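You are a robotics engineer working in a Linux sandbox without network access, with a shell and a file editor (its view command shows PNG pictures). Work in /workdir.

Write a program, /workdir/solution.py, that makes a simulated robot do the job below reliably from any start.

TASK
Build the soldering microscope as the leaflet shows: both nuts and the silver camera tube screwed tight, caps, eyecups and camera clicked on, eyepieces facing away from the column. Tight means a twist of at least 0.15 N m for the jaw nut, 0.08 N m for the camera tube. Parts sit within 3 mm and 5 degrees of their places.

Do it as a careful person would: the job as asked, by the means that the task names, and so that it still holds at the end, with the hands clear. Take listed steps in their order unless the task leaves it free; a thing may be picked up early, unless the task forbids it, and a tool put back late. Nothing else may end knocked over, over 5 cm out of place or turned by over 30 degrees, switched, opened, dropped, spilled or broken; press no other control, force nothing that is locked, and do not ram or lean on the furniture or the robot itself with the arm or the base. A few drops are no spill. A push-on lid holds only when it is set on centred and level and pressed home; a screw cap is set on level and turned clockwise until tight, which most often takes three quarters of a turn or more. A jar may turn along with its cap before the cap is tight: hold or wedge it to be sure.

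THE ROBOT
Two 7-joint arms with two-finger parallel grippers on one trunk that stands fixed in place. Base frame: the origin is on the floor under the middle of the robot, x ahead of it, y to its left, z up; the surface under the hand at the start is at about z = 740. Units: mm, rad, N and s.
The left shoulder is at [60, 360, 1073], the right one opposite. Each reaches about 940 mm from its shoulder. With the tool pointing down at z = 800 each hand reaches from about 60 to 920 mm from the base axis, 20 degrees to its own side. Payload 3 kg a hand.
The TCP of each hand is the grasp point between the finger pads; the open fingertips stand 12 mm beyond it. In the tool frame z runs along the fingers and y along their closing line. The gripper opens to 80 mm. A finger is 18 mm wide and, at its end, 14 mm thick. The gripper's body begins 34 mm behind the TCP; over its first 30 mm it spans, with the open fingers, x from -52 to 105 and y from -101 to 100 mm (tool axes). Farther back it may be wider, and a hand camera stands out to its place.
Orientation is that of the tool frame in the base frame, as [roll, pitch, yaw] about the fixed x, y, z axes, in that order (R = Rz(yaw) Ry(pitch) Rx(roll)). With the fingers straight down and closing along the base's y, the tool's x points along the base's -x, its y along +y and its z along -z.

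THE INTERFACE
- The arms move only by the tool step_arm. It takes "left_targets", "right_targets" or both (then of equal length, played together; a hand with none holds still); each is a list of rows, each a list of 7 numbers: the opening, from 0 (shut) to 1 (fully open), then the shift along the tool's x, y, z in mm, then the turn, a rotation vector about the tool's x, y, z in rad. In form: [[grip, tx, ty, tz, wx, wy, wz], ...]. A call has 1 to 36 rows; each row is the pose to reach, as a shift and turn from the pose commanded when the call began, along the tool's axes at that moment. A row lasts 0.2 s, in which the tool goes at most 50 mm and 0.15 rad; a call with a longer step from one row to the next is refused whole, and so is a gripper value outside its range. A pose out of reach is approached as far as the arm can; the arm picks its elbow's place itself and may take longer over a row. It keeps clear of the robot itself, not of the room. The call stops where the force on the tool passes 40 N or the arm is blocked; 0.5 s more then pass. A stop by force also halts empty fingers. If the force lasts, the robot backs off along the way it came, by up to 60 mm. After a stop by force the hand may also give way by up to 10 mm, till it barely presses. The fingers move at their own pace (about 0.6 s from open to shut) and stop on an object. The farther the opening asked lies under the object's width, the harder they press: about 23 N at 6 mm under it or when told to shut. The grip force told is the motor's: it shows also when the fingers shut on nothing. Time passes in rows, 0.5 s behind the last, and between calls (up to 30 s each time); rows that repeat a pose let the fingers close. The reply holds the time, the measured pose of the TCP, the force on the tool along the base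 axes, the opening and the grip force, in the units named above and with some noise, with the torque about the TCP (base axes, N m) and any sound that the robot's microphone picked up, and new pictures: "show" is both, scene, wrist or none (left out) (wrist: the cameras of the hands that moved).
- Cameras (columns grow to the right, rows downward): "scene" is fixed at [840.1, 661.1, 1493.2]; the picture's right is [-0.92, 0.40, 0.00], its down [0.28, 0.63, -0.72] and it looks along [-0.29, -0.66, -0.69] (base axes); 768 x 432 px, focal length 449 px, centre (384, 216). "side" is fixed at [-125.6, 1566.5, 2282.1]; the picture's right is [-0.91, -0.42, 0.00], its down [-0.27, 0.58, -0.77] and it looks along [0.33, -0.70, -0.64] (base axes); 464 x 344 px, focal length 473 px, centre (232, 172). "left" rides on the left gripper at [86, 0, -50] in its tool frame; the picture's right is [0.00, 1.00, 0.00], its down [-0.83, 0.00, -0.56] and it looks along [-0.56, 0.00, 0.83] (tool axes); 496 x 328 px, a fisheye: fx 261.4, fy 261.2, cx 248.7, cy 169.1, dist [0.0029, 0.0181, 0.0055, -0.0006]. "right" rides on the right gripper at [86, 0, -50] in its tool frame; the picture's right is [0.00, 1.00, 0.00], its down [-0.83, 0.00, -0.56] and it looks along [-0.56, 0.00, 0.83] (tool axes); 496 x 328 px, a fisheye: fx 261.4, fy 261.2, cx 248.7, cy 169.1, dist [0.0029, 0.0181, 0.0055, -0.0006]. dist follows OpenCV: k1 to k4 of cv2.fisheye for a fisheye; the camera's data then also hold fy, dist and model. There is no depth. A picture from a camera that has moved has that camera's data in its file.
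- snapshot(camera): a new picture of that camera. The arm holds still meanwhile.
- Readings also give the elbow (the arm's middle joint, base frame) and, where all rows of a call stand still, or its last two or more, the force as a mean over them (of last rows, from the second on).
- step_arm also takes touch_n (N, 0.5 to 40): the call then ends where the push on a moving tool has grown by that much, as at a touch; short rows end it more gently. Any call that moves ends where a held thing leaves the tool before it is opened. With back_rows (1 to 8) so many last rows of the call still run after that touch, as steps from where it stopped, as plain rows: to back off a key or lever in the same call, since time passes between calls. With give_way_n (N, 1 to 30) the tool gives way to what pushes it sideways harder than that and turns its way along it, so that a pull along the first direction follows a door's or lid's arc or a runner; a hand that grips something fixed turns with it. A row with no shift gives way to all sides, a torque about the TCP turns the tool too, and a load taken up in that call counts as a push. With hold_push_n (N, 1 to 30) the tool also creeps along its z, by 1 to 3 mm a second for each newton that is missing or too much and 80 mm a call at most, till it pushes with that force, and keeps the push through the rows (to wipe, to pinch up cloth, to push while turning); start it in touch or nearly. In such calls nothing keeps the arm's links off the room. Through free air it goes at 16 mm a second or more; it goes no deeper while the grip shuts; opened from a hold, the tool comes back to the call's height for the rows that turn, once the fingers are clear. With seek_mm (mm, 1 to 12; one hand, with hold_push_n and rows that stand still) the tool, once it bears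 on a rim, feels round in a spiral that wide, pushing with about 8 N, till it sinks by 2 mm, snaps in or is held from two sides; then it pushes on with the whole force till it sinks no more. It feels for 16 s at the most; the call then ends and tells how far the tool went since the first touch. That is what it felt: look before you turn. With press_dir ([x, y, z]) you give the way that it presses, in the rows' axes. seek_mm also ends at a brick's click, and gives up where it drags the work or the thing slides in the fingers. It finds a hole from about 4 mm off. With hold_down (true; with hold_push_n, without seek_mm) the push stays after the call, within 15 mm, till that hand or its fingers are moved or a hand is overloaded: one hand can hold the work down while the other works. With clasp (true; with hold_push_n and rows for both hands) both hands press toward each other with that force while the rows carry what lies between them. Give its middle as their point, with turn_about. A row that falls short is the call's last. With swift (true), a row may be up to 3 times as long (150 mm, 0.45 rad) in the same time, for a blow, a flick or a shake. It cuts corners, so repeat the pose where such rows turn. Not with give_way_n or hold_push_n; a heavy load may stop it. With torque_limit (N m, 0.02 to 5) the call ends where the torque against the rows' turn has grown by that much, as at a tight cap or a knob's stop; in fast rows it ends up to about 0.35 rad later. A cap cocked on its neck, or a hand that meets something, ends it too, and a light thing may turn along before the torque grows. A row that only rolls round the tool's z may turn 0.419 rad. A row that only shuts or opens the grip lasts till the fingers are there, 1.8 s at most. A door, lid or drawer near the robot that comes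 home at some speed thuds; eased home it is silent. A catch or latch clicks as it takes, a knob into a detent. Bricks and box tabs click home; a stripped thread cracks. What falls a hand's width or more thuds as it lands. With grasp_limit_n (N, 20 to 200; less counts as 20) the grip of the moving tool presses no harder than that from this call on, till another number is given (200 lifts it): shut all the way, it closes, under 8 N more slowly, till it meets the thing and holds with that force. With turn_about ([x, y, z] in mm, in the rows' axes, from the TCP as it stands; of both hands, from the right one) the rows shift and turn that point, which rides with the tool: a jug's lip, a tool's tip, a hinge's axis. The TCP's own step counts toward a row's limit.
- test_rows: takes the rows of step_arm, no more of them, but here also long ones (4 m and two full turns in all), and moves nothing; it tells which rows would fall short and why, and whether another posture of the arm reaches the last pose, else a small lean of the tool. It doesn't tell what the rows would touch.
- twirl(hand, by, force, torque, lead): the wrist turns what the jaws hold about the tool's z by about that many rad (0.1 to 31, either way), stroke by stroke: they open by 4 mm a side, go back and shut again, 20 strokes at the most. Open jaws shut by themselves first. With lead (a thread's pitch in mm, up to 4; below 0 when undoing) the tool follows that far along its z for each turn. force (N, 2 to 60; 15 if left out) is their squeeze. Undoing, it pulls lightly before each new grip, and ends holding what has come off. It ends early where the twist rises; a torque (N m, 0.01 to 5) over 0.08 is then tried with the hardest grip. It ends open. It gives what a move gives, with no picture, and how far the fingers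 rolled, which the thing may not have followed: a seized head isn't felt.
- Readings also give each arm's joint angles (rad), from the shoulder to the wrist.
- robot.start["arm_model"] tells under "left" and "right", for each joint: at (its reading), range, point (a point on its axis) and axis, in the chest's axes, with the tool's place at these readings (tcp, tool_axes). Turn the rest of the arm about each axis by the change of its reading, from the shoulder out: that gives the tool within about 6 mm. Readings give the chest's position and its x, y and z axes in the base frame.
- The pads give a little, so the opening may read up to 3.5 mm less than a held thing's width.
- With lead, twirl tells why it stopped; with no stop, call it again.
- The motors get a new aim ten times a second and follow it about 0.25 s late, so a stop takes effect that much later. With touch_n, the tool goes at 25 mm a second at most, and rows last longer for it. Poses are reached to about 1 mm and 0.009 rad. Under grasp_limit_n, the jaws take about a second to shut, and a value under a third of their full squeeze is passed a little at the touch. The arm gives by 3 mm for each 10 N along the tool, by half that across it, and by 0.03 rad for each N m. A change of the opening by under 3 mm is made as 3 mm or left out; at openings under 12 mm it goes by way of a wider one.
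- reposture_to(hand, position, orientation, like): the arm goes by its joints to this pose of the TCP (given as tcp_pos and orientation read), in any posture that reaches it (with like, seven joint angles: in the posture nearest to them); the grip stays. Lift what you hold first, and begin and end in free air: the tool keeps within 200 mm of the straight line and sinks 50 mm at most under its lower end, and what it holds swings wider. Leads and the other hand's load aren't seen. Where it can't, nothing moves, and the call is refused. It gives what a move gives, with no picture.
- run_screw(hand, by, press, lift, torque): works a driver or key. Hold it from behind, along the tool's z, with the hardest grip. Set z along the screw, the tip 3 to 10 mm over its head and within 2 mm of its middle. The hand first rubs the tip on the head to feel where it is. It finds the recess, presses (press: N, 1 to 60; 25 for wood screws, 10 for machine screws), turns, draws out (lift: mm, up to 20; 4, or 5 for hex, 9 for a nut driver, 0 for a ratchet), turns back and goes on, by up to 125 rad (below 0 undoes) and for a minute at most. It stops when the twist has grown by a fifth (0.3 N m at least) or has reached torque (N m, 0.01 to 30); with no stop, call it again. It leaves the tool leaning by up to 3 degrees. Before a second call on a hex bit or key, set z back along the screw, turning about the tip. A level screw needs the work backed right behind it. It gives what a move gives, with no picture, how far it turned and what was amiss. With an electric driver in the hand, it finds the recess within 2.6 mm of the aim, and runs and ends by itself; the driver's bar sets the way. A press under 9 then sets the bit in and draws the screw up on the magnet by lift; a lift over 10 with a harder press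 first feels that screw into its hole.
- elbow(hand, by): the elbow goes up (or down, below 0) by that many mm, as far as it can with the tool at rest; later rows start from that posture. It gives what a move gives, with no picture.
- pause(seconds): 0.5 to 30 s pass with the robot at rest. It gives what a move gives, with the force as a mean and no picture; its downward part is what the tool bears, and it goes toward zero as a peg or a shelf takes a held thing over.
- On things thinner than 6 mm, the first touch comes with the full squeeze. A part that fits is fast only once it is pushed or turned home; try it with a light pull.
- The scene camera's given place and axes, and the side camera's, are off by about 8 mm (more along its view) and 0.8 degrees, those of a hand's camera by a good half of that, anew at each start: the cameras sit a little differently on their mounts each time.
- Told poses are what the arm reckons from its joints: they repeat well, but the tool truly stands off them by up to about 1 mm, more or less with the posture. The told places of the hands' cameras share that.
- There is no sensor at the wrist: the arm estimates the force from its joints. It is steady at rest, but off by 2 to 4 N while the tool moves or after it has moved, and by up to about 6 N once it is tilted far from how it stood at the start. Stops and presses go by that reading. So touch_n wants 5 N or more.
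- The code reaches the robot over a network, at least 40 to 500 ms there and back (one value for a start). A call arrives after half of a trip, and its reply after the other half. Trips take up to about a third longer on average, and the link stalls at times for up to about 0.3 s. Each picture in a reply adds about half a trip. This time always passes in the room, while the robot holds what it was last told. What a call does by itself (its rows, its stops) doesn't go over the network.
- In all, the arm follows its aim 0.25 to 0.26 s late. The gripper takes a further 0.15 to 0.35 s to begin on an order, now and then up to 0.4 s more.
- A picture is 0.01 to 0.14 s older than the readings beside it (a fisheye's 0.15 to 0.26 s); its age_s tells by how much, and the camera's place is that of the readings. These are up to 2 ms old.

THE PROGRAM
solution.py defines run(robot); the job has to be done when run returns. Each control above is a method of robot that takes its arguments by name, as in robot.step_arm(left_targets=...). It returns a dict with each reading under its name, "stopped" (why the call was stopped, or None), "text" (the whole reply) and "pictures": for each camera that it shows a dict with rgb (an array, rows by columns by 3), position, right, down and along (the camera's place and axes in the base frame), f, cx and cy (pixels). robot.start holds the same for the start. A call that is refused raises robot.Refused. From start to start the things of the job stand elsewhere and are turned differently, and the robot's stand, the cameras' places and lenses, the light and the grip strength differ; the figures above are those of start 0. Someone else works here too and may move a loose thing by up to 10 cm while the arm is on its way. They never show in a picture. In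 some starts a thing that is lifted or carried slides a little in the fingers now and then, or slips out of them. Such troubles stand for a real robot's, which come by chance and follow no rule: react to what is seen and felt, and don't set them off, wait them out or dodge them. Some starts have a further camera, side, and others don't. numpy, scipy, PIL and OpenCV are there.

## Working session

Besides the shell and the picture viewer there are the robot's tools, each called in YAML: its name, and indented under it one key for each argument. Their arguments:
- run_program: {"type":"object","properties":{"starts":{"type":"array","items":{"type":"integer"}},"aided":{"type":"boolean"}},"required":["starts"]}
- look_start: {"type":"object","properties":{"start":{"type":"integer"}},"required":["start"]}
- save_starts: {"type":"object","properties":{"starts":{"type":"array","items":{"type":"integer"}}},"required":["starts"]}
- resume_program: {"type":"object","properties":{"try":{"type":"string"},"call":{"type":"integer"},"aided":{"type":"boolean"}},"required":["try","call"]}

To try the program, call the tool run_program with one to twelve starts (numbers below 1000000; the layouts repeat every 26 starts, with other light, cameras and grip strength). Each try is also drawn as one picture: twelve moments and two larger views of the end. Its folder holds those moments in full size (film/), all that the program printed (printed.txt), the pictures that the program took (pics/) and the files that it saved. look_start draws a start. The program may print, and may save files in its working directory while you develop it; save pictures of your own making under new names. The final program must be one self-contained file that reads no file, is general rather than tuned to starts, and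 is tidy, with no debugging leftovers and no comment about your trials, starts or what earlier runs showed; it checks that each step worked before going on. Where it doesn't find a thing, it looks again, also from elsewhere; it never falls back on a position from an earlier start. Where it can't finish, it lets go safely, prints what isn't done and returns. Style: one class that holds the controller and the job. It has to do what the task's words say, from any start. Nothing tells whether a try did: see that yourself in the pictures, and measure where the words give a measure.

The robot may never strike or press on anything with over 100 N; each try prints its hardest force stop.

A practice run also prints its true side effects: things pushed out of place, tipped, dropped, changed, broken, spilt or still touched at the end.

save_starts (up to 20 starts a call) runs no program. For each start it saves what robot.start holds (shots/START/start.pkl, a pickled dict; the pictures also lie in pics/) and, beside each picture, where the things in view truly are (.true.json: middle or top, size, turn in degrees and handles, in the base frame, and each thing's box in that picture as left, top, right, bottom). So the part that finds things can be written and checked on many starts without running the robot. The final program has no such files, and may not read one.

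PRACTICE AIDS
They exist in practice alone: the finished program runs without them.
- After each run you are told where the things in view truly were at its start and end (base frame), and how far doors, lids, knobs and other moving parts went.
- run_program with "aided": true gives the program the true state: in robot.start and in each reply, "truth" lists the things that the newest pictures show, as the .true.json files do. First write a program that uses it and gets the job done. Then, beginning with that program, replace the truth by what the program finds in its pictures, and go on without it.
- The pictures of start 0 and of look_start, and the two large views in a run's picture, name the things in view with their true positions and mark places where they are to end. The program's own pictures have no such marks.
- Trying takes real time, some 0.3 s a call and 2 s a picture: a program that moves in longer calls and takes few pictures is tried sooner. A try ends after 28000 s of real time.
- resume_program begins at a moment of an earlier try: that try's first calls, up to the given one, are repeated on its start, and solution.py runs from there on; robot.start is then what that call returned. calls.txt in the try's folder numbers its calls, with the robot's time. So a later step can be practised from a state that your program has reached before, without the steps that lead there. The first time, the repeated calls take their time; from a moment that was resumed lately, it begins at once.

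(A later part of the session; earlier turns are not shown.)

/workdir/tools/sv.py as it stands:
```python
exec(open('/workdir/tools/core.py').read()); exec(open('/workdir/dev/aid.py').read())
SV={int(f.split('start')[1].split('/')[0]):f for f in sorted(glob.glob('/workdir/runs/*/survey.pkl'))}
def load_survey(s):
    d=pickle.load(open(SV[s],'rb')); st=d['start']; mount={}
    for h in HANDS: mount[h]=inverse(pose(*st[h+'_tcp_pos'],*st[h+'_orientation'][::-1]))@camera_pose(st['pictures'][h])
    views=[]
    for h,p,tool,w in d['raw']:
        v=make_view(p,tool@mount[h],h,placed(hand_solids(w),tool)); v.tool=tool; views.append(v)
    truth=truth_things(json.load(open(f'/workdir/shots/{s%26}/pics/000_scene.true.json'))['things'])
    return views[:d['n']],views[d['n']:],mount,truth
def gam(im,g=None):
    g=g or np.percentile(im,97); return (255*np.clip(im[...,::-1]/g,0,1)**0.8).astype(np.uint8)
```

```bash
cd /workdir; cat dev/j5_screw.py dev/j6_job.py dev/aid.py dev/log.py
```

```text
    # ------------------------------------------------------------ screwing and straightening

    def offset(self, step):
        """The shift and turn by which a built part is off its seat."""
        return to_twist(inverse(self.built[step.support].T @ step.seat) @ self.built[step.name].T)

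    def come_over(self, step, options, turns, height):
        """Takes a hand over a built part with one of these grips, and looks where the part is now.

        Returns the stance and the part's pose, as it is to be held, on its support.
        """
        thing, support = self.built[step.name], self.built[step.support]
        seats = [support.T @ step.seat @ pose(z=height) @ turn for turn in turns]
        stance = self.best_stance(options, seats, 55 * seats[0][:3, 2], self.scene(thing))
        if stance.cost > MOST_AWKWARD:
            raise RuntimeError(f"no hand can get at the {step.name}")
        seat = inverse(support.T) @ stance.T
        self.reach_for(stance)
        self.locate_work(support, thing.T, self.look_round(stance.hand, self.near(support, thing.T), thing.T))
        return stance, seat

    def free_turns(self, hand, T, grip, scene, most):
        """The angles, at most so far apart, between which a hand can turn a part about its z."""
        body, fingers = hand_points(opening_for(grip))
        ends = []
        for sign in (-1, 1):
            angle, q = 0.0, self.joints(hand)
            usual = self.posture(hand, T @ grip.T, scene, q, 1.0)[0]
            while abs(angle) < most:
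                tool = T @ pose(yaw=angle + 0.1 * sign) @ grip.T
                cost, q = self.posture(hand, tool, scene, q, 1.0)
                if (cost > usual + 1 or carried_clearance(body, tool[None], scene)[0] < 8
                        or carried_clearance(fingers, tool[None], scene)[0] < 0.5):
                    break
                angle += 0.1 * sign
            ends.append(angle)
        if ends[1] - ends[0] <= most:
            return ends
        middle = np.clip(0, ends[0] + most / 2, ends[1] - most / 2)
        return middle - most / 2, middle + most / 2

    def stroke(self, step, hand, grip, T, start, angle, **options):
        """Grips a part at that pose, turns it clockwise and lets go. Tells whether it turned freely."""
        self.glide(hand, T @ pose(yaw=start) @ grip.T)
        self.glide(hand, opening=grip.width - SQUEEZE)
        if self.now[hand + "_grip_width"] < grip.width - 4:
            self.forget(self.built.pop(step.name), T[:3, 3])
            raise RuntimeError("it has come off its stud")
        free = self.glide(hand, T @ pose(yaw=start - angle) @ grip.T, **options)
        twist = self.now[hand + "_ft_torque"][2]
        self.glide(hand, opening=opening_for(grip))
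        self.note("stroke", round(angle, 1), free, round(twist - self.now[hand + "_ft_torque"][2], 2))
        return free

    def screw(self, step):
        """Turns a part down its thread stroke by stroke, till it takes its torque twice running.

        The last strokes are short, and on the tube the pads then lie across the way in which the
        head, which is loose in the objective, drags it along. The arm springs back from a stop,
        so a plain stroke comes last.
        """
        thing, support = self.built[step.name], self.built[step.support]
        height = np.clip(self.offset(step)[2], 0, step.thread)
        height = step.thread if height > step.thread - 1.5 else height
        turns = [pose(), pose(yaw=PI)] if step.kind == "tube" else symmetries(step.kind)
        stance, seat = self.come_over(step, GRIPS[step.kind], turns, height)
        hand, grip, T = stance.hand, stance.grip, support.T @ seat
        self.glide(hand, T @ pose(z=20) @ grip.T)
        self.glide(hand, T @ grip.T, step=5, touch_n=8)
        low, high = self.free_turns(hand, T, grip, self.scene(thing), 2.8)
        if high - low < 0.3:
            raise RuntimeError("there is no room to turn it")
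        self.note("screw", hand, grip.tilt / DEG, round(low, 1), round(high, 1), height)
        left, stops = 2 * PI * height, 0
        while stops < 3 and left > -12:
            angle = min(max(left - 1.5, 0.4), high - low)
            limit = {"torque_limit": step.torque + (0.06 if left > -6 else 0.03)} if left < 1.9 and stops < 2 else {}
            T = support.T @ seat @ pose(z=max(left, 0) / (2 * PI) - height)
            free = self.stroke(step, hand, grip, T, np.clip(angle / 2, low + angle, high), angle, **limit)
            stops = 0 if free and stops < 2 else stops + 1
            left -= angle
        self.note("SCREWED", step.name, stops, round(left, 1))
        thing.T, thing.fast = support.T @ step.seat, stops == 3
        self.glide(hand, opening=grip.width + 4 * JAW_PLAY if step.kind == "tube" else None)
        self.back_off(hand)
        if step.kind == "tube":
            self.locate_head(hand)
        if not thing.fast:
            self.locate(thing, self.look_round(hand, [thing], thing.T), [1, 1, 3, 0.01, 0.01, 1e-4])
            raise RuntimeError("it does not get tight")

    def head_error(self):
        return wrap(heading(self.built["base"].T) - heading(self.built["head"].T))

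    def locate_head(self, hand):
        """Finds how far the head has been turned."""
        head = self.built["head"]
        group = self.carried_by(head)
        item = self.sight_head(group, self.look_round(hand, group, head.T @ pose(-20, 0, 100)), range(-99, 37, 9))
        if item.support < HINT:
            raise RuntimeError("the head is not seen")
        self.move(head, item.T)

    def head_handles(self):
        """The kind and pose of the outermost round thing on each eye tube."""
        for name, tube in zip(("first", "second"), EYE_TUBES):
            outer = self.built.get(name + " cup") or self.built.get(name + " eyepiece")
            yield (outer.kind, outer.T) if outer else ("eyepiece", self.built["head"].T @ tube @ pose(z=-41))

    def straighten_head(self):
        """Turns the head till the eyepieces face away from the column.

        By as much as it lags behind the hand, the next turn goes further.
        """
        head, lag = self.built["head"], 0.0
        for _ in range(5):
            self.note("head error", round(self.head_error() / DEG, 1))
            if abs(self.head_error()) < 2 * DEG:
                return
            angle = np.clip(self.head_error(), -0.7, 0.7)
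            turn, best = head.T @ pose(yaw=angle) @ inverse(head.T), SimpleNamespace(cost=MOST_AWKWARD)
            scene, rest = self.scene(), self.scene(*self.carried_by(head))
            for kind, T in self.head_handles():
                for hand, grip, spin in product(HANDS, GRIPS[kind], symmetries(kind)[::2]):
                    stance = self.stances(hand, grip, [T @ spin], 45 * T[:3, 2], scene)
                    if stance.cost < best.cost:
                        after = self.stances(hand, grip, [turn @ T @ spin], 45 * turn[:3, :3] @ T[:3, 2], rest)
                        stance.cost = max(stance.cost, after.cost)
                        best = min(best, stance, key=lambda stance: stance.cost)
            if best.cost == MOST_AWKWARD:
                raise RuntimeError("no hand can get at the head")
            hand, hold = best.hand, inverse(head.T) @ best.T
            self.reach_for(best)
            self.locate_work(head, best.T, self.look_round(hand, self.carried_by(head), best.T))
            self.glide(hand, head.T @ hold @ pose(z=25) @ best.grip.T)
            self.grasp(hand, head.T @ hold, best.grip)
            angle = np.clip(self.head_error() + lag * np.sign(self.head_error()), -0.7, 0.7)
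            for share in np.linspace(0, 1, 2 + int(abs(angle) / 0.15))[1:]:
                self.glide(hand, head.T @ pose(yaw=share * angle) @ hold @ best.grip.T, step=4)
            self.move(head, head.T @ pose(yaw=angle) @ inverse(head.T))
            best.way = 45 * (head.T @ hold)[:3, 2]
            best.high = shifted(self.aim[hand], best.way)
            self.glide(hand, opening=opening_for(best.grip))
            self.back_off(hand)
            expected = self.head_error()
            self.locate_head(hand)
            lag = np.clip((self.head_error() - expected) * np.sign(angle), 0, 5 * DEG)
        if abs(self.head_error()) > 4 * DEG:
            raise RuntimeError("the head does not stay straight")

    # ------------------------------------------------------------ the job

    def recover(self):
        """Brings the hands into free air, and puts back what they hold."""
        for hand in HANDS:
            thing, stance = self.held[hand], self.stance[hand]
            if thing and not self.holds(hand):
                self.held[hand] = None
                self.forget(thing, self.tool(hand)[:3, 3])
            if stance:
                if not self.held[hand] and self.opening[hand] < opening_for(stance.grip):
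                    self.glide(hand, opening=opening_for(stance.grip))
                self.back_off(hand)
            if self.held[hand]:
                self.set_down(thing.origin)

    def persist(self, action, *arguments):
        """Tries an action again and again, each time from a safe state."""
        for tries_left in range(5, -1, -1):
            try:
                self.recover()
                return action(*arguments)
            except RuntimeError as trouble:
                self.note("TROUBLE", trouble)
                if not tries_left:
                    raise

    def prepare(self, step):
        """A plan for a step. Till there is one, the part or its neighbours are set aside."""
        for _ in range(6):
            self.account_for_parts()
            goal = self.built[step.support].T @ step.seat
            goals, axis = [goal @ turn for turn in symmetries(step.kind)], goal[:3, 2]
            things = self.loose(step.kind)
            things = ([thing for thing in things if thing.lift is not None]
                      or [thing for thing in things if thing.down] or things)
            plan = things[0].down not in (None, FOOT) and self.plan_aside(things[0])
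            if plan:
                self.carry(plan)
                continue
            for hover in (50, 27):
                plan = self.plan(things, goals, axis * (step.lead + hover))
                if plan:
                    return plan
            self.set_aside(things[0], goals, axis * (step.lead + hover))
        raise RuntimeError(f"no hand can bring the {step.name} to its place")

    def do(self, step):
        if step.name not in self.built:
            if step.kind in ("holder", "column", "arm", "head"):
                self.make_room()
            plan = self.prepare(step)
            self.pick(plan)
            self.put(plan, step)
        thing = self.built[step.name]
        if step.thread and not thing.fast:
            self.screw(step)
        if step is STEPS[-1]:
            self.locate_head(next(hand for hand in HANDS if self.stance[hand]))
        if step.kind == "tube" or step is STEPS[-1]:
            self.straighten_head()

    def rest(self):
        for hand in HANDS:
            self.park(hand)

    def let_go(self, hand):
        """Sets what a hand holds down on whatever is under it."""
        self.glide(hand, shifted(self.aim[hand], UP * (TABLE_Z - self.aim[hand][2, 3])), step=5, touch_n=8)
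        self.glide(hand, opening=FULLY_OPEN)
        self.glide(hand, shifted(self.aim[hand], HOVER * UP))

    def build(self):
        done = 0
        try:
            self.persist(self.survey)
            for step in STEPS:
                self.persist(self.do, step)
                done += 1
        except (RuntimeError, LookupError) as trouble:
            print(f"Stopped, as {trouble}. Not done: {', '.join(step.name for step in STEPS[done:])}.")
        try:
            self.persist(self.rest)
        except RuntimeError as trouble:
            print(f"The arms are not parked, as {trouble}.")
            for hand in filter(self.held.get, HANDS):
                with suppress(RuntimeError):
                    self.let_go(hand)


def run(robot):
    MicroscopeBuilder(robot).build()

# ---- practice only
import pickle,json,time,os
np.set_printoptions(precision=2,suppress=True,linewidth=170)
def truth_things(things):
    out=[]
    for t in things:
        x,y,z=t['centre']; a=t['yaw']*DEG; T=pose(x,y,740,a); n=t['name']
        m={'microscope base':[('base',pose(yaw=PI/2))],'board holder':[('holder',pose())],'phone circuit board':[('board',pose(z=12)),('tray',pose())],
           'holder jaw':[('jaw',pose(4.4,yaw=PI))],'square column':[('column',pose(z=5)),('block',pose())],'height sleeve':[('sleeve',pose())],
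           'focus arm':[('arm',pose(yaw=PI/2)@pose(61.5))],'ring light':[('ring',pose())],'objective lens':[('lens',pose())],
           'microscope head':[('head',pose(yaw=PI/2)@pose(11.3,0,4)),('stand',pose(yaw=PI/2)@pose(11.3))],'eyepiece':[('eyepiece',pose())],'jaw nut':[('nut',pose())],'column cap':[('cap',pose())]}.get(n,[])
        out+=[SimpleNamespace(kind=k,T=T@o) for k,o in m]
    return out

# ---- practice only: logging and checkpoints
import traceback,sys
REC=[]; TR=[]; NC=[0]; VERB=[False]; MB=MicroscopeBuilder; BRIEF=[]
def _t(line): open('trace.txt','a').write(line+'\n')
def _note(self,*a):
    line=' '.join(str(x) for x in a); _t('* '+line)
    if a[0] in('TROUBLE','ASIDE','SEARCH','SCREWED') or VERB[0]: BRIEF.append(f'#{NC[0]} '+line)
MB.note=_note
_call=MB.call
def _c(self,control,**o):
    try: r=_call(self,control,**o)
    finally: NC[0]+=1
    if 'truth' in r and r['pictures']: TR.append((NC[0],r['truth'],[(t.kind,t.T.copy(),next((h for h in HANDS if self.held[h] is t),None),getattr(t,'in_hand',None)) for t in self.things],{h:self.tool(h) for h in HANDS}))
    h=o.get('hand') or ('left' if 'left_targets' in o else 'right')
    if control!='snapshot':
        t=r['text']; extra=' | '.join(l for l in t.split('\n') if not l.startswith(('left_','right_','left joints','right joints','clock','chest','Picture','picture')) and l.strip())
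        _t(f"  #{NC[0]} {control[:5]} {h[0]} {[k for k in o if k not in('hand','left_targets','right_targets','position','orientation','like')]} p={np.array(r[h+'_tcp_pos'])} F={np.array(r[h+'_wrist_force'])} Tz={r[h+'_ft_torque'][2]} w={r[h+'_grip_width']} g={r[h+'_finger_force']} t={r['clock']} {extra.replace('; the commanded pose now lies on the row'+chr(39)+'s line, as far along as the tool got','').replace('the force on the tool changed by as much as was asked','touch')[:400]}")
        if 'heard' in extra and 'snap' not in extra: BRIEF.append(f'#{NC[0]} '+extra[extra.index('heard'):][:30])
    return r
MB.call=_c
_look=MB.look
def _l(self,hand,goal=None):
    v=_look(self,hand,goal); v.n=NC[0]; v.key=float(v.image[::37,::41].sum()); return v
MB.look=_l
_fit=fit
def fit(shape,T,doubt,views,scene,axes=None):
    it=_fit(shape,T,doubt,views,scene,axes); f=sys._getframe(1); loc=f.f_locals
    while f.f_code.co_name in('sight','sight_head','<genexpr>','locate','trial'): f=f.f_back
    who=f.f_code.co_name
    if who not in('candidates','lost_candidates','leaning_fit') and not (who=='gauge' and doubt[0]==3 and it.support<0.4):
        kind=[k for k in SHAPES if SHAPES[k] is shape]; kind=kind[0] if kind else '+'.join(t.kind for t in loc.get('things',[]))
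        REC.append(dict(who=who,kind=kind,shape=shape,T0=T,T=it.T,doubt=doubt,axes=axes,scene=scene,support=it.support,call=NC[0],views=[{k:x for k,x in vars(v).items() if k not in('image','layers')} for v in views]))
        _t(f"  [{len(REC)-1}] {who} {kind} sup {it.support:.2f} seen {it.seen:.0f} move {it.move*[1,1,1,57,57,57]} err {it.error[:3]}")
    return it
def _wrap(name,before=None,after=None):
    old=getattr(MB,name)
    def new(self,*a,**k):
        if before: before(self,*a,**k)
        r=old(self,*a,**k)
        return after(self,r,*a,**k) if after else r
    setattr(MB,name,new)
def _cands(self,r,kind,*a):
    r=list(r)
    if kind not in self.lost or len(a)==3: _t(f'  cand {kind} '+' '.join(f'{i.T[0,3]:.0f},{i.T[1,3]:.0f},{i.T[2,3]-740:.0f}{"d"+str(i.down) if i.down else ""}:{i.support:.2f}/{i.seen:.0f}'.replace(', ',',') for i in sorted(r,key=lambda i:-i.rank)[:5]))
    return r
_wrap('candidates',after=_cands); _wrap('lost_candidates',after=_cands)
_wrap('pick',lambda b,p:b.note('pick',p.thing.kind,p.thing.T[:3,3],p.take.hand,round(p.take.grip.tilt/DEG),p.take.grip.T[:3,3],p.take.grip.skew,round(p.take.cost,1),round(p.put.cost,1)))
_wrap('set_down',lambda b,s:b.note('ASIDE',b.held[s.hand].kind,s.T[:2,3].round()))
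_wrap('look_about',lambda b,p:b.note('SEARCH',[k for k in KIT if b.missing(k)],p[:2].round()))
_wrap('persist',lambda b,f,*a:save(b,a[0].name if a else f.__name__))
def _short(self,r,hand,step,seat,stray):
    self.note('inserted',r,to_twist(inverse(self.built[step.support].T@seat)@self.tool(hand)@self.held[hand].in_hand)*[1,1,1,57,57,57],self.sounds)
    if not r: BRIEF.append(f'#{NC[0]} not in: {step.name}')
    return r
_wrap('insert',after=_short)
_gauge=MB.gauge
def _g(self,hand,views):
    t=self.held[hand]; a=t.in_hand.copy(); r=_gauge(self,hand,views); d=to_twist(t.in_hand@inverse(a))
    if np.linalg.norm(d[:3])>1 or np.linalg.norm(d[3:])>0.03: _t(f'* slid {t.kind} {(d*[1,1,1,57,57,57]).round(1)[[0,2,4]]}')
    if np.linalg.norm(d[:3])>5 or np.linalg.norm(d[3:])>0.1: BRIEF.append(f'#{NC[0]} slid {t.kind} {(d*[1,1,1,57,57,57]).round(0).astype(int)[[0,2,4]]}')
    return r
MB.gauge=_g
def save(b,name):
    pickle.dump(({k:v for k,v in vars(b).items() if k not in('robot',)}|{'now':{k:v for k,v in b.now.items() if k not in('pictures','truth')}},NC[0]),open(f'ck_{name.replace(" ","_")}.pkl','wb')); _t(f"== before {name} call {NC[0]} clock {b.now['clock']} cpu {time.process_time():.0f}")
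def load(robot,path):
    b=MB.__new__(MB); d,NC[0]=pickle.load(open(path,'rb')); vars(b).update(d); b.robot=robot; b.now=d.get('now',{})|dict(robot.start); b.sounds=[]
    b.lost=d.get('lost',set())
    for t in b.things: t.down=getattr(t,'down',None); t.found_at=getattr(t,'found_at',t.T[:3,3])
    return b
def finish(b):
    save(b,'end'); pickle.dump(REC,open('rec.pkl','wb')); pickle.dump(TR,open('truth.pkl','wb')); open('brief.txt','w').write('; '.join(BRIEF)); print('; '.join(BRIEF)[-500:]); print('calls',NC[0],'clock',b.now['clock'],'cpu',round(time.process_time()))
def guarded(b,f):
    try: f()
    except Exception: traceback.print_exc(file=sys.stdout)
    finish(b)
def run(robot):
    b=MB(robot); guarded(b,b.build)
def resume(robot,run,name,last=None):
    import glob
    b=load(robot,glob.glob(f'/workdir/runs/{run}_*')[0]+f'/ck_{name.replace(" ","_")}.pkl'); names=[s.name for s in STEPS]
    def go():
        for st in STEPS[names.index(name) if name in names else 0:names.index(last)+1 if last else None]: b.persist(b.do,st)
    guarded(b,go)
```

```bash
cd /workdir; ls runs | tr '\n' ' '; echo; grep -h "out of reach" runs/03[0-5]*/trace.txt | cut -c1-330 | head -12; echo; grep -c "out of reach" runs/03[0-5]*/trace.txt | grep -v ':0'; cat tools/events.py | head -40; cat dev/r2.py
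```

```text
003_start0 004_start0 005_start19 006_start3 007_start0 007_start1 008_start15 008_start19 008_start2 008_start22 008_start24 008_start3 008_start4 008_start5 008_start6 008_start7 008_start8 008_start9 009_start0 010_start0 011_start0 012_start0 013_start0 014_start0 015_start0 016_start0 017_start0 018_start0 019_start0 020_start0 021_start0 022_start0 023_start0 024_start0 025_start0 026_start0 027_start0 028_start10 028_start11 028_start12 028_start13 028_start14 028_start16 028_start17 028_start18 029_start10 030_start10 031_start1 031_start13 031_start17 031_start20 031_start21 031_start23 031_start24 031_start25 031_start3 031_start36 032_start52 032_start54 032_start57 032_start59 033_start104 033_start105 033_start106 033_start107 033_start108 033_start109 033_start110 033_start111 033_start112 033_start122 034_start104 034_start106 034_start107 034_start122 035_start113 035_start114 035_start115 035_start116 
  #532 step_ l ['show'] p=[ 739.5   64.6 1011. ] F=[ 0.5 -0.8  0.5] Tz=0.05 w=27.4 g=43.6 t=1161.0 left hand out of reach, approached as far as the arm can: row 3 (row 3: the arm is stretched; short by 4.0 mm and 0.07 rad)
* TROUBLE the left hand stopped short: out of reach
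  #562 step_ l ['show'] p=[ 738.8   64.4 1012.5] F=[-1.2 -0.4  0.7] Tz=0.04 w=27.4 g=43.0 t=1221.5 left hand out of reach, approached as far as the arm can: row 3 (row 3: the arm is stretched; short by 5.0 mm and 0.087 rad)
* TROUBLE the left hand stopped short: out of reach
  #570 step_ l ['touch_n'] p=[628.5 347.  879.1] F=[ 1.2 -1.1  0.4] Tz=-0.38 w=27.4 g=43.3 t=1240.5 left hand out of reach, approached as far as the arm can: row 1 (row 1: the arm is stretched; short by 6.0 mm and 0.035 rad)

runs/035_start113/trace.txt:5
import glob,re,sys,numpy as np
for n in sys.argv[1:]:
  for f in sorted(glob.glob(f'/workdir/runs/{n}*/trace.txt')):
    out=[]; kind=None; t0=None; picks=0; carried=0
    for l in open(f):
        if l.startswith('* pick'): kind=l.split()[2]; t0=None; continue
        m=re.match(r'  #(\d+) (\w+) (\w) (\[.*?\]) p=\[(.*?)\].* w=([\d.]+) g=([\d.]+) t=([\d.]+) (.*)',l)
        if not m or not kind: continue
        z,w,g,t=float(m[5].split()[2]),float(m[6]),float(m[7]),float(m[8])
        if t0 is None:
            if g>1.5: t0,g0,w0,z0,tp,k=t,g,w,z,t,0; picks+=1; hand=m[3]
            continue
        if m[3]!=hand: continue
        k+=1
        if 'left the tool' in m[9]: out.append(f'{kind}:DROP k{k} {tp-t0:.0f}-{t-t0:.0f}s z{z-740:.0f}'); kind=None
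        elif g<1 and w>w0+6: carried+=t-t0; kind=None
        elif kind!='cup' and (abs(g-g0)>3.5 or abs(w-w0)>0.6) and 'hold_push' not in m[4]: out.append(f'{kind}:k{k} {tp-t0:.0f}-{t-t0:.0f}s g{g0:.0f}>{g:.0f} w{w-w0:+.1f}')
        g0,tp=g,t; w0=w if g>1 else w0
    print(f.split('/')[3],picks,round(carried),'; '.join(out)[:600])
def drop(b,t,rng,moving):
    plan=b.plan([t],grasp_poses(t),HOVER*UP)
    if not plan: print('no plan',t.kind,end='; '); return False
    b.pick(plan); h=plan.take.hand
    up=rng.uniform(10,100)+(30 if t.kind in('head','column') else 0); T=shifted(b.aim[h],up*UP); pts=b.riding_points(h); sc=b.obstacles(h)
    for _ in range(50):
        a=rng.uniform(0,7); d=np.array([np.cos(a),np.sin(a),0])
        if carried_clearance(pts,np.array([shifted(T,d*k) for k in (0,40,80,120)]),sc).min()>10 and b.posture(h,shifted(T,d*120),sc,b.joints(h),3)[0]<3 and 330<(T[:3,3]+d*120)[0]<800: break
    else: moving=0
    b.glide(h,T); b.held[h]=None; b.opening[h]=min(80,plan.take.grip.width+10)
    b.glide(h,shifted(T,d*120*moving),step=30,rest=1); b.stance[h]=None
    b.forget(t,T[:3,3]+d*60*moving); return True
def run(robot):
    b=MB(robot); rng=np.random.default_rng(int(abs(robot.start['left_tcp_pos'][0])*10))
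    def go():
        b.persist(b.survey); b.account_for_parts()
        kinds=['nut','cup','cap','jaw','camera','lens','ring','board','eyepiece','sleeve','tube','arm','column','head']
        for n,kind in enumerate(kinds):
            try:
                b.recover(); t=b.loose(kind)[0]; moving=int(rng.random()<0.6); b.note('DROP',kind,moving)
                if not drop(b,t,rng,moving): continue
                b.search(kind); t=b.things[-1] if b.things[-1].kind==kind else b.things[-2]
                print(f'{kind} m{moving} #{NC[0]} {t.down} {t.T[:3,3].round().astype(int)}',end='; ')
            except (RuntimeError,LookupError) as e:
                print(kind,'FAILED',e,end='; ')
                if b.missing(kind): b.add(kind,pose(2000,0,0))
        for h in HANDS: b.park(h)
    _n=BRIEF; guarded(b,go)
```

```bash
cd /workdir; cat tools/rec.py; cat tools/regauge.py; cat tools/mock.py; cat tools/feas2.py
```

```text
exec(open('/workdir/tools/sv.py').read())
from PIL import Image
class Run:
    def __init__(s,n):
        s.d=sorted(glob.glob(f'/workdir/runs/{n}*'.replace('/*','')))[0]; s.R=pickle.load(open(s.d+'/rec.pkl','rb'))
        s.files=sorted(f for f in glob.glob(s.d+'/pics/*.png'))
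    def view(s,d):
        v=SimpleNamespace(**d); f=d.get('file')
        if f is None:
            if not hasattr(s,'J'): s.J=[(f,json.load(open(f[:-3]+'json'))) for f in s.files if f[-8:-4] in('left','ight')]
            fs=sorted((x for x in s.J if v.hand in x[0]),key=lambda x:np.linalg.norm(np.array(x[1]['position'])-apply(v.tool,[86,0,-50]))+100*np.linalg.norm(np.array(x[1]['right'])-v.tool[:3,1]))
            f=fs[0][0]
            if 'key' in d: f=min((x[0] for x in fs[:4]),key=lambda f:abs(cv2.GaussianBlur(np.array(Image.open(f).convert('RGB'),np.float32),(0,0),0.6)[::37,::41].sum()-d['key']))
        v.image=cv2.GaussianBlur(np.array(Image.open(f).convert('RGB'),np.float32),(0,0),0.6); v.file=f; return v
    def show(s,i,half=60,sc=3,which=None,raw=False,centre=None):
        r=s.R[i]; out=[]
        for k,d in enumerate(r['views']):
            if which is not None and k not in [w%len(r['views']) for w in which]: continue
            v=s.view(d); S=placed(r['shape'],r['T']); c=S['T'][:,:3,3].mean(0) if centre is None else apply(r['T'],centre)
            if raw: out.append(overlay(v,None,None,c,half,sc,label=f'{i} raw'))
            out.append(overlay(v,S,r['scene'],c,half,sc,label=f"{i} {r['who']} {r['kind']} {r['support']:.2f}"))
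        return out
# offline: far starts of the gauge on recorded views
import sys
exec(open('/workdir/tools/rec.py').read())
W={}
for n in sys.argv[1:]:
    r=Run(n); out=[]; W={}
    for l in open(r.d+'/trace.txt'):
        if l.startswith('  #') and ' w=' in l: W[int(l.split()[0][1:])]=float(l.split(' w=')[1].split()[0])
    G=[i for i,x in enumerate(r.R) if x['who']=='gauge'][::3]
    for i in G:
        x=r.R[i]; sup=max(r.R[i+k]['support'] for k in range(3))
        if sup>0.35 and x['kind']!='cup': continue
        V=[r.view(d) for d in x['views']]; tool=x['axes']
        if x['kind']=='cup':
            for v in V: v.focal=v.focal*[min(W[x['call']]/35.9,1),1]
        near=[fit(x['shape'],x['T0'],[s,.4,s,.006,l,.006],V,join(),tool) for s,l in((.2,.012),(2.5,.06),(6,.15))]
        t0=time.time()
        far=max((fit(x['shape'],tool@pose(a,0,z,pitch=l)@inverse(tool)@x['T0'],[3,.4,3,.006,.08,.006],V[-1:],join(),tool) for a,z,l in product((-8,0,8),(0,9,18),(-.27,0,.27))),key=lambda i:i.support)
        d=to_twist(inverse(tool)@far.T@inverse(x['T0'])@tool)[[0,2,4]]*[1,1,57]; b=max(i.support for i in near)
        out.append(f"{x['kind']}{len(V)} {near[0].support:.2f}/{b:.2f}/{far.support:.2f}"+(f'{d.round().astype(int)}' if abs(d).max()>3 else '')+('!' if far.support>1.35*max(b,.25) else ''))
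    print(n,round(time.time()-t0,1),'; '.join(out),flush=True)
exec(open('/workdir/tools/sv.py').read())
exec(compile(''.join(open(f).read() for f in sorted(glob.glob('/workdir/dev/j[0-9]_*.py'))),'jobs','exec'))
MicroscopeBuilder.note=lambda *a:None
def mock(s):
    f=f'/tmp/mock{s}.pkl'
    if s not in SV:
        return from_ck(sorted(f for k in (s,s+26,s+52,s+78) for f in glob.glob(f'/workdir/runs/*_start{k}/ck_holder.pkl')+glob.glob(f'/workdir/runs/*_start{k}/ck_make_room.pkl'))[-1])
    d=pickle.load(open(SV[s],'rb')); b=MicroscopeBuilder(SimpleNamespace(start=d['start'],Refused=KeyError))
    if os.path.exists(f):
        b.things,b.built,b.room,b.bounds,b.mount,b.hints=pickle.load(open(f,'rb'))
    else:
        V,C,m,tr=load_survey(s); b.overview=lambda stray=0:list(V)
        def lf(h,*a):
            k=[i for i,v in enumerate(C) if v.hand==h]
            if not k: return []
            v=C.pop(k[0]); v.T=v.tool@b.mount[h]; return [v]
        b.look_from=lf
        t0=time.time(); b.survey(); print('survey',s,round(time.time()-t0),{k:np.round(b.hints[k])[:,:2].tolist() if b.hints[k] else [] for k in KIT if b.missing(k)})
        for t in b.things:
            ts=[u for u in tr if u.kind==t.kind]
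            if ts:
                u=min(ts,key=lambda u:np.linalg.norm(u.T[:3,3]-t.T[:3,3])); e=np.linalg.norm(u.T[:2,3]-t.T[:2,3]); n=KIT[t.kind].turns if t.kind in KIT else 0
                a=wrap(heading(t.T)-heading(u.T),2*PI/n)/DEG if n else 0
                if e>2.5 or abs(a)>3: print('   off',t.kind,round(e,1),round(a))
        for u in tr:
            if u.kind in KIT and b.missing(u.kind) and all(np.linalg.norm(u.T[:2,3]-t.T[:2,3])>15 for t in b.things): b.add(u.kind,u.T)
        if b.missing('tube'):
            it=max(b.candidates('tube',V,b.bounds,{}),key=lambda i:i.support-1*(s==4 and i.T[0,3]<845)); b.add('tube',it.T@KIT['tube'].rest)
        pickle.dump((b.things,b.built,b.room,b.bounds,b.mount,b.hints),open(f,'wb'))
    for h in HANDS: park_mock(b,h)
    return b
def from_ck(path,parked=True):
    b=MicroscopeBuilder.__new__(MicroscopeBuilder); d,_=pickle.load(open(path,'rb')); vars(b).update(d); b.now=d.get('now',{}); b.chance=np.random.default_rng(0); b.lost=d.get('lost',set())
    for t in b.things: t.down=getattr(t,'down',None); t.found_at=getattr(t,'found_at',t.T[:3,3])
    if parked:
        for h in HANDS: park_mock(b,h)
    return b
def park_mock(b,h):
    T=parking_pose(b.arms[h]); b.now[h+'_joint angles']=b.arms[h].at; b.now[h+'_joint angles']=b.posture(h,T,BENCH)[1]; b.now[h+'_grip_width']=50
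    b.now[h+'_tcp_pos']=T[:3,3]; b.now[h+'_orientation']=Rotation.from_matrix(T[:3,:3]).as_euler('xyz')
import sys
exec(open('/workdir/tools/mock.py').read())
run=sys.argv[1]
for st in STEPS:
    if st.kind not in FALLS or st.name.startswith('second') or st.kind not in sys.argv[2:]: continue
    b=from_ck(f'/workdir/runs/{run}/ck_{st.name.replace(" ","_")}.pkl')
    for t in b.things: t.fallen=False
    t=b.loose(st.kind)[0]; goal=b.built[st.support].T@st.seat; goals=[goal@u for u in symmetries(st.kind)]; sc=b.scene(t); S=SHAPES[st.kind]
    G=FALLS[st.kind][1]; place=next(b.roomy_places(t)); print(st.kind,place)
    def row(tag,poses,way):
        best={}
        for g in G:
            c=min(b.stances(h,g,poses,way,sc,S).cost for h in HANDS)+g.cost; k=round(g.tilt/DEG)
            if c<best.get(k,(99,))[0]: best[k]=(c,g.cost*6)
        print('  ',tag,' '.join(f'{k}:{c:.1f}' for k,(c,_) in sorted(best.items())),flush=True)
    row('seat',goals,goal[:3,2]*(st.lead+27))
    row('stand',[pose(*place,y)@u for y in ([0] if not KIT[st.kind].turns else np.arange(0,6.2,PI/4)) for u in symmetries(st.kind)],HOVER*UP)
    for down in FALLS[st.kind][0]:
        w=lie(st.kind,down); P=[]
        for y in np.arange(0,6.2,PI/4): P+=grasp_poses(SimpleNamespace(kind=st.kind,T=pose(*place,y)@w.rest),G[0])[::1 if KIT[st.kind].turns else 12]
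        row(str(down),P,HOVER*UP)
```

```bash
cd /workdir; export OMP_NUM_THREADS=1 OPENBLAS_NUM_THREADS=1; for r in runs/03[1235]_*; do grep -h "TROUBLE the .* is not in the fingers" $r/trace.txt | awk -v r=$r '{printf "%s ", $4} END {if (NR) print "<-", r}'; done; grep -n "gauge cap" runs/035_start113/trace.txt | head -30 | cut -c1-150; grep -n "pick cap\|slid cap\|ASIDE\|SEARCH" runs/035_start113/trace.txt | head -30 | cut -c1-150; cat tools/sv.py | head -30
```

```text
eyepiece <- runs/035_start114
jaw <- runs/035_start115
787:  [149] gauge cap sup 0.39 seen 96 move [-0.02  0.04 -0.03  0.03  0.28  0.07] err [0.18 0.17 0.18]
788:  [150] gauge cap sup 0.44 seen 92 move [ 0.37  0.12 -0.43  0.03  1.53  0.06] err [0.46 0.25 0.42]
789:  [151] gauge cap sup 0.45 seen 92 move [ 0.43  0.12 -0.48  0.03  1.69  0.06] err [0.47 0.25 0.43]
796:  [152] gauge cap sup 0.22 seen 259 move [ 0.04  0.06 -0.01  0.12 -0.18  0.08] err [0.24 0.19 0.23]
797:  [153] gauge cap sup 0.22 seen 260 move [ 0.9   0.09 -0.87  0.09 -1.47  0.09] err [0.44 0.21 0.43]
798:  [154] gauge cap sup 0.24 seen 261 move [  2.44   0.08  -1.93   0.05 -13.43   0.03] err [0.4  0.21 0.38]
799:  [155] gauge cap sup 0.42 seen 148 move [-3.52 -0.41  0.66  0.13 14.88 -0.08] err [0.72 0.24 0.81]
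810:  [158] gauge cap sup 0.07 seen 52 move [-0.01 -0.05 -0.02  0.04 -0.04 -0.02] err [0.19 0.18 0.19]
811:  [159] gauge cap sup 0.30 seen 50 move [-1.11 -0.18 -2.28  0.02 -3.08 -0.  ] err [1.64 0.3  1.32]
812:  [160] gauge cap sup 0.28 seen 82 move [ 10.22   0.07  -1.25  -0.09 -16.26   0.09] err [1.4  0.3  1.87]
815:  [161] gauge cap sup 0.05 seen 82 move [-0.03  0.03 -0.03 -0.03 -0.05  0.03] err [0.19 0.18 0.19]
816:  [162] gauge cap sup 0.11 seen 92 move [ 2.42  0.06  3.47 -0.01 -1.07  0.02] err [1.48 0.29 1.33]
817:  [163] gauge cap sup 0.29 seen 69 move [-6.25 -0.11 -7.77  0.02  0.93 -0.  ] err [1.45 0.28 1.37]
818:  [164] gauge cap sup 0.43 seen 50 move [-2.62 -0.09 -4.03  0.02 -3.55 -0.01] err [1.5  0.29 1.43]
821:  [165] gauge cap sup 0.31 seen 67 move [-0.01 -0.02 -0.01  0.01 -0.   -0.  ] err [0.19 0.17 0.18]
822:  [166] gauge cap sup 0.31 seen 67 move [-0.04 -0.05 -0.    0.   -0.    0.  ] err [1.13 0.27 1.05]
823:  [167] gauge cap sup 0.45 seen 89 move [ 10.26   0.36  -6.98  -0.02 -13.17   0.05] err [0.48 0.25 0.42]
826:  [168] gauge cap sup 0.44 seen 90 move [0.   0.06 0.   0.01 0.05 0.06] err [0.18 0.17 0.18]
827:  [169] gauge cap sup 0.44 seen 100 move [-0.11  0.16  0.11  0.04 -0.05  0.03] err [0.45 0.24 0.4 ]
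828:  [170] gauge cap sup 0.44 seen 100 move [-0.13  0.16  0.12  0.04 -0.08  0.03] err [0.45 0.24 0.41]
849:  [174] gauge cap sup 0.40 seen 99 move [-0.07  0.05 -0.13  0.06  0.21 -0.01] err [0.18 0.17 0.18]
850:  [175] gauge cap sup 0.46 seen 91 move [ 0.5   0.13 -1.04  0.05  1.68  0.03] err [0.46 0.24 0.41]
851:  [176] gauge cap sup 0.46 seen 91 move [ 0.55  0.13 -1.09  0.06  1.83  0.02] err [0.46 0.24 0.42]
858:  [177] gauge cap sup 0.24 seen 274 move [ 0.03  0.09 -0.05  0.23  0.58  0.  ] err [0.23 0.19 0.21]
859:  [178] gauge cap sup 0.25 seen 259 move [ 0.23  0.11 -0.2   0.2   1.08  0.  ] err [0.39 0.21 0.33]
860:  [179] gauge cap sup 0.21 seen 322 move [ 13.25   0.54  -2.95   0.01 -16.26   0.19] err [0.37 0.22 0.37]
861:  [180] gauge cap sup 0.49 seen 143 move [-2.92 -0.41 -0.37  0.02 16.   -0.01] err [1.33 0.26 1.5 ]
872:  [183] gauge cap sup 0.11 seen 54 move [-0.01 -0.04 -0.02  0.06 -0.04 -0.04] err [0.19 0.18 0.19]
873:  [184] gauge cap sup 0.24 seen 44 move [-0.61 -0.14 -2.05  0.03 -4.8  -0.01] err [1.71 0.29 1.28]
874:  [185] gauge cap sup 0.25 seen 75 move [ 13.57   0.27  -2.63  -0.02 -18.77   0.04] err [0.64 0.26 0.72]
69:* SEARCH ['jaw'] [476. 119.]
79:* SEARCH ['jaw'] [508. 263.]
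774:* pick cap [586.82 343.99 739.73] left 0 [ 0.   0.  13.8] 0.0 0.9 0.0
778:  [146] pick cap sup 0.70 seen 59 move [ 0.37  0.05  0.07 -0.   -0.    0.24] err [0.51 0.33 0.52]
780:  [147] pick cap sup 0.80 seen 74 move [-0.04  0.4   0.05 -0.   -0.    0.03] err [0.44 0.31 0.36]
781:  [148] pick cap sup 0.77 seen 133 move [ 0.03 -0.17  0.01 -0.   -0.    0.  ] err [0.37 0.27 0.34]
800:* slid cap [-6.6 20.1 30.3]
806:* ASIDE cap [587. 344.]
813:* slid cap [ 10.2  -1.3 -16.3]
819:* slid cap [-6.3 -7.8  0.9]
824:* slid cap [ 10.3  -7.  -13.2]
837:* pick cap [587.18 344.28 739.86] left 0 [ 0.   0.  13.8] 0.0 0.8 0.0
840:  [171] pick cap sup 0.71 seen 59 move [-0.69 -1.35 -0.04  0.   -0.    0.23] err [0.51 0.33 0.52]
842:  [172] pick cap sup 0.78 seen 74 move [-0.2   0.09 -0.2   0.   -0.    0.08] err [0.44 0.31 0.36]
843:  [173] pick cap sup 0.76 seen 133 move [-0.05 -0.07 -0.06  0.   -0.    0.01] err [0.37 0.27 0.34]
862:* slid cap [-5.6 19.1 31.4]
868:* ASIDE cap [586. 343.]
876:* slid cap [ 7.4  4.7 11. ]
883:* slid cap [ 5.6 20.  12. ]
889:* slid cap [ 9.  24.3 10.5]
896:* slid cap [ 8.4 20.7 12.7]
900:* pick cap [586.25 342.96 739.56] left 0 [ 0.   0.  13.8] 0.0 1.0 0.1
903:  [201] pick cap sup 0.00 seen 59 move [ 0.03 -0.08 -0.    0.    0.    0.02] err [2.41 2.28 0.7 ]
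905:* SEARCH ['cap'] [586. 343.]
949:* SEARCH ['cap'] [802. 455.]
959:* pick cap [793.89 450.79 753.33] left 105 [4.83 0.   7.71] 0.0 3.0 4.5
963:  [202] pick cap sup 0.75 seen 56 move [ 0.44 -0.07  0.33 -0.65  1.18  0.82] err [0.43 0.43 0.58]
965:  [203] pick cap sup 0.77 seen 74 move [ 0.22  0.18  0.73 -0.32  0.67 -0.09] err [0.38 0.38 0.43]
966:  [204] pick cap sup 0.81 seen 130 move [ 0.12  0.09  0.45 -0.34  0.56 -0.05] err [0.32 0.33 0.4 ]
1095:* ASIDE cap [795. 451.]
exec(open('/workdir/tools/core.py').read()); exec(open('/workdir/dev/aid.py').read())
SV={int(f.split('start')[1].split('/')[0]):f for f in sorted(glob.glob('/workdir/runs/*/survey.pkl'))}
def load_survey(s):
    d=pickle.load(open(SV[s],'rb')); st=d['start']; mount={}
    for h in HANDS: mount[h]=inverse(pose(*st[h+'_tcp_pos'],*st[h+'_orientation'][::-1]))@camera_pose(st['pictures'][h])
    views=[]
    for h,p,tool,w in d['raw']:
        v=make_view(p,tool@mount[h],h,placed(hand_solids(w),tool)); v.tool=tool; views.append(v)
    truth=truth_things(json.load(open(f'/workdir/shots/{s%26}/pics/000_scene.true.json'))['things'])
    return views[:d['n']],views[d['n']:],mount,truth
def gam(im,g=None):
    g=g or np.percentile(im,97); return (255*np.clip(im[...,::-1]/g,0,1)**0.8).astype(np.uint8)
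```

```bash
cd /workdir; export OMP_NUM_THREADS=1 OPENBLAS_NUM_THREADS=1; cat tools/sv.py | sed -n 12,40p; cat tools/core.py; grep -n "def grid\|def overlay" -A12 tools/core.py tools/sv.py | head -50; grep -h "TROUBLE" runs/03[1235]_*/trace.txt | sed 's/[0-9.]*//g' | sort | uniq -c | sort -rn | head -30
```

```text
    g=g or np.percentile(im,97); return (255*np.clip(im[...,::-1]/g,0,1)**0.8).astype(np.uint8)
import glob,pickle,json,sys,time,os
for f in sorted(glob.glob('/workdir/dev/c[0-8]_*.py')): exec(compile(open(f).read(),f,'exec'))
np.set_printoptions(precision=2,suppress=True,linewidth=170)
def overlay(view,solids,others,centre,half,s,edges=None,gain=1.0,all_=False,label=''):
    u=project(view,np.array(centre,float))
    M=np.array([[s,0,s*(half-u[0])],[0,s,s*(half-u[1])]])
    o=cv2.warpAffine(view.image[...,::-1],M,(int(2*half*s),)*2,flags=cv2.INTER_CUBIC)
    o=(255*np.clip(o*gain/np.percentile(view.image,97),0,1)**0.8).astype(np.uint8).copy()
    if solids is not None and len(solids):
        eye=view.T[:3,3]
        if all_:
            P,_,_=edge_points(solids,eye,1.5); k=cast(join(solids,others,view.blockers),eye,unit(P-eye))[0]>np.linalg.norm(P-eye,axis=1)-1; uv=project(view,P[k])
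        else: uv=visible_edges(view,solids,others).pixels
        for p in uv: cv2.circle(o,tuple(np.round(((p-u+half)*s)*16).astype(int).tolist()),10,(0,255,0),-1,cv2.LINE_AA,4)
    o=cv2.rotate(o,cv2.ROTATE_180)
    cv2.putText(o,label,(2,14),cv2.FONT_HERSHEY_SIMPLEX,0.5,(0,255,255),1)
    return o
def grid(ims,cols,out):
    ims=list(ims)
    while len(ims)%cols: ims.append(ims[0]*0)
    cv2.imwrite(out,np.vstack([np.hstack(ims[i:i+cols]) for i in range(0,len(ims),cols)]))
tools/core.py:4:def overlay(view,solids,others,centre,half,s,edges=None,gain=1.0,all_=False,label=''):
tools/core.py-5-    u=project(view,np.array(centre,float))
tools/core.py-6-    M=np.array([[s,0,s*(half-u[0])],[0,s,s*(half-u[1])]])
tools/core.py-7-    o=cv2.warpAffine(view.image[...,::-1],M,(int(2*half*s),)*2,flags=cv2.INTER_CUBIC)
tools/core.py-8-    o=(255*np.clip(o*gain/np.percentile(view.image,97),0,1)**0.8).astype(np.uint8).copy()
tools/core.py-9-    if solids is not None and len(solids):
tools/core.py-10-        eye=view.T[:3,3]
tools/core.py-11-        if all_:
tools/core.py-12-            P,_,_=edge_points(solids,eye,1.5); k=cast(join(solids,others,view.blockers),eye,unit(P-eye))[0]>np.linalg.norm(P-eye,axis=1)-1; uv=project(view,P[k])
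tools/core.py-13-        else: uv=visible_edges(view,solids,others).pixels
tools/core.py-14-        for p in uv: cv2.circle(o,tuple(np.round(((p-u+half)*s)*16).astype(int).tolist()),10,(0,255,0),-1,cv2.LINE_AA,4)
tools/core.py-15-    o=cv2.rotate(o,cv2.ROTATE_180)
tools/core.py-16-    cv2.putText(o,label,(2,14),cv2.FONT_HERSHEY_SIMPLEX,0.5,(0,255,255),1)
--
tools/core.py:18:def grid(ims,cols,out):
tools/core.py-19-    ims=list(ims)
tools/core.py-20-    while len(ims)%cols: ims.append(ims[0]*0)
tools/core.py-21-    cv2.imwrite(out,np.vstack([np.hstack(ims[i:i+cols]) for i in range(0,len(ims),cols)]))
     15 * TROUBLE a cup is not found
     12 * TROUBLE it does not go on
     11 * TROUBLE the right arm was stopped: stopped (right hand): the force on the tool passed its limit at  N (the readings are from after the stop); the commanded pose is now the measured one
      8 * TROUBLE it has not stayed in its place
      6 * TROUBLE the head does not stay straight
      6 * TROUBLE no clear way for the right arm
      5 * TROUBLE no hand can get at the jaw
      5 * TROUBLE a eyepiece is not found
      4 * TROUBLE the right hand stopped short: stopped in row  (right hand): the held thing left the tool; the commanded pose is now the measured one
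      4 * TROUBLE the left hand stopped short: stopped in row  (left hand): the held thing left the tool; the commanded pose is now the measured one
      4 * TROUBLE no hand can get at the cup
      4 * TROUBLE a arm is not found
      2 * TROUBLE the right arm was stopped: stopped (right hand): the held thing left the tool; the commanded pose is now the measured one
      2 * TROUBLE the nut is not where it was
      2 * TROUBLE the left hand stopped short: out of reach
      2 * TROUBLE the jaw is not where it was
      2 * TROUBLE the eyepiece is not where it was
      2 * TROUBLE no clear way for the left arm
      1 * TROUBLE the tube is not where it was
      1 * TROUBLE the sleeve is not where it was
      1 * TROUBLE the lens is not where it was
      1 * TROUBLE the left hand stopped short: stopped in row  (left hand): the force on the tool passed its limit at  N (the readings are from after the stop); the commanded pose is now the measured one
      1 * TROUBLE the jaw is not in the fingers
      1 * TROUBLE the eyepiece is not in the fingers
      1 * TROUBLE the cap is not where it was
      1 * TROUBLE the arm is not where it was
```

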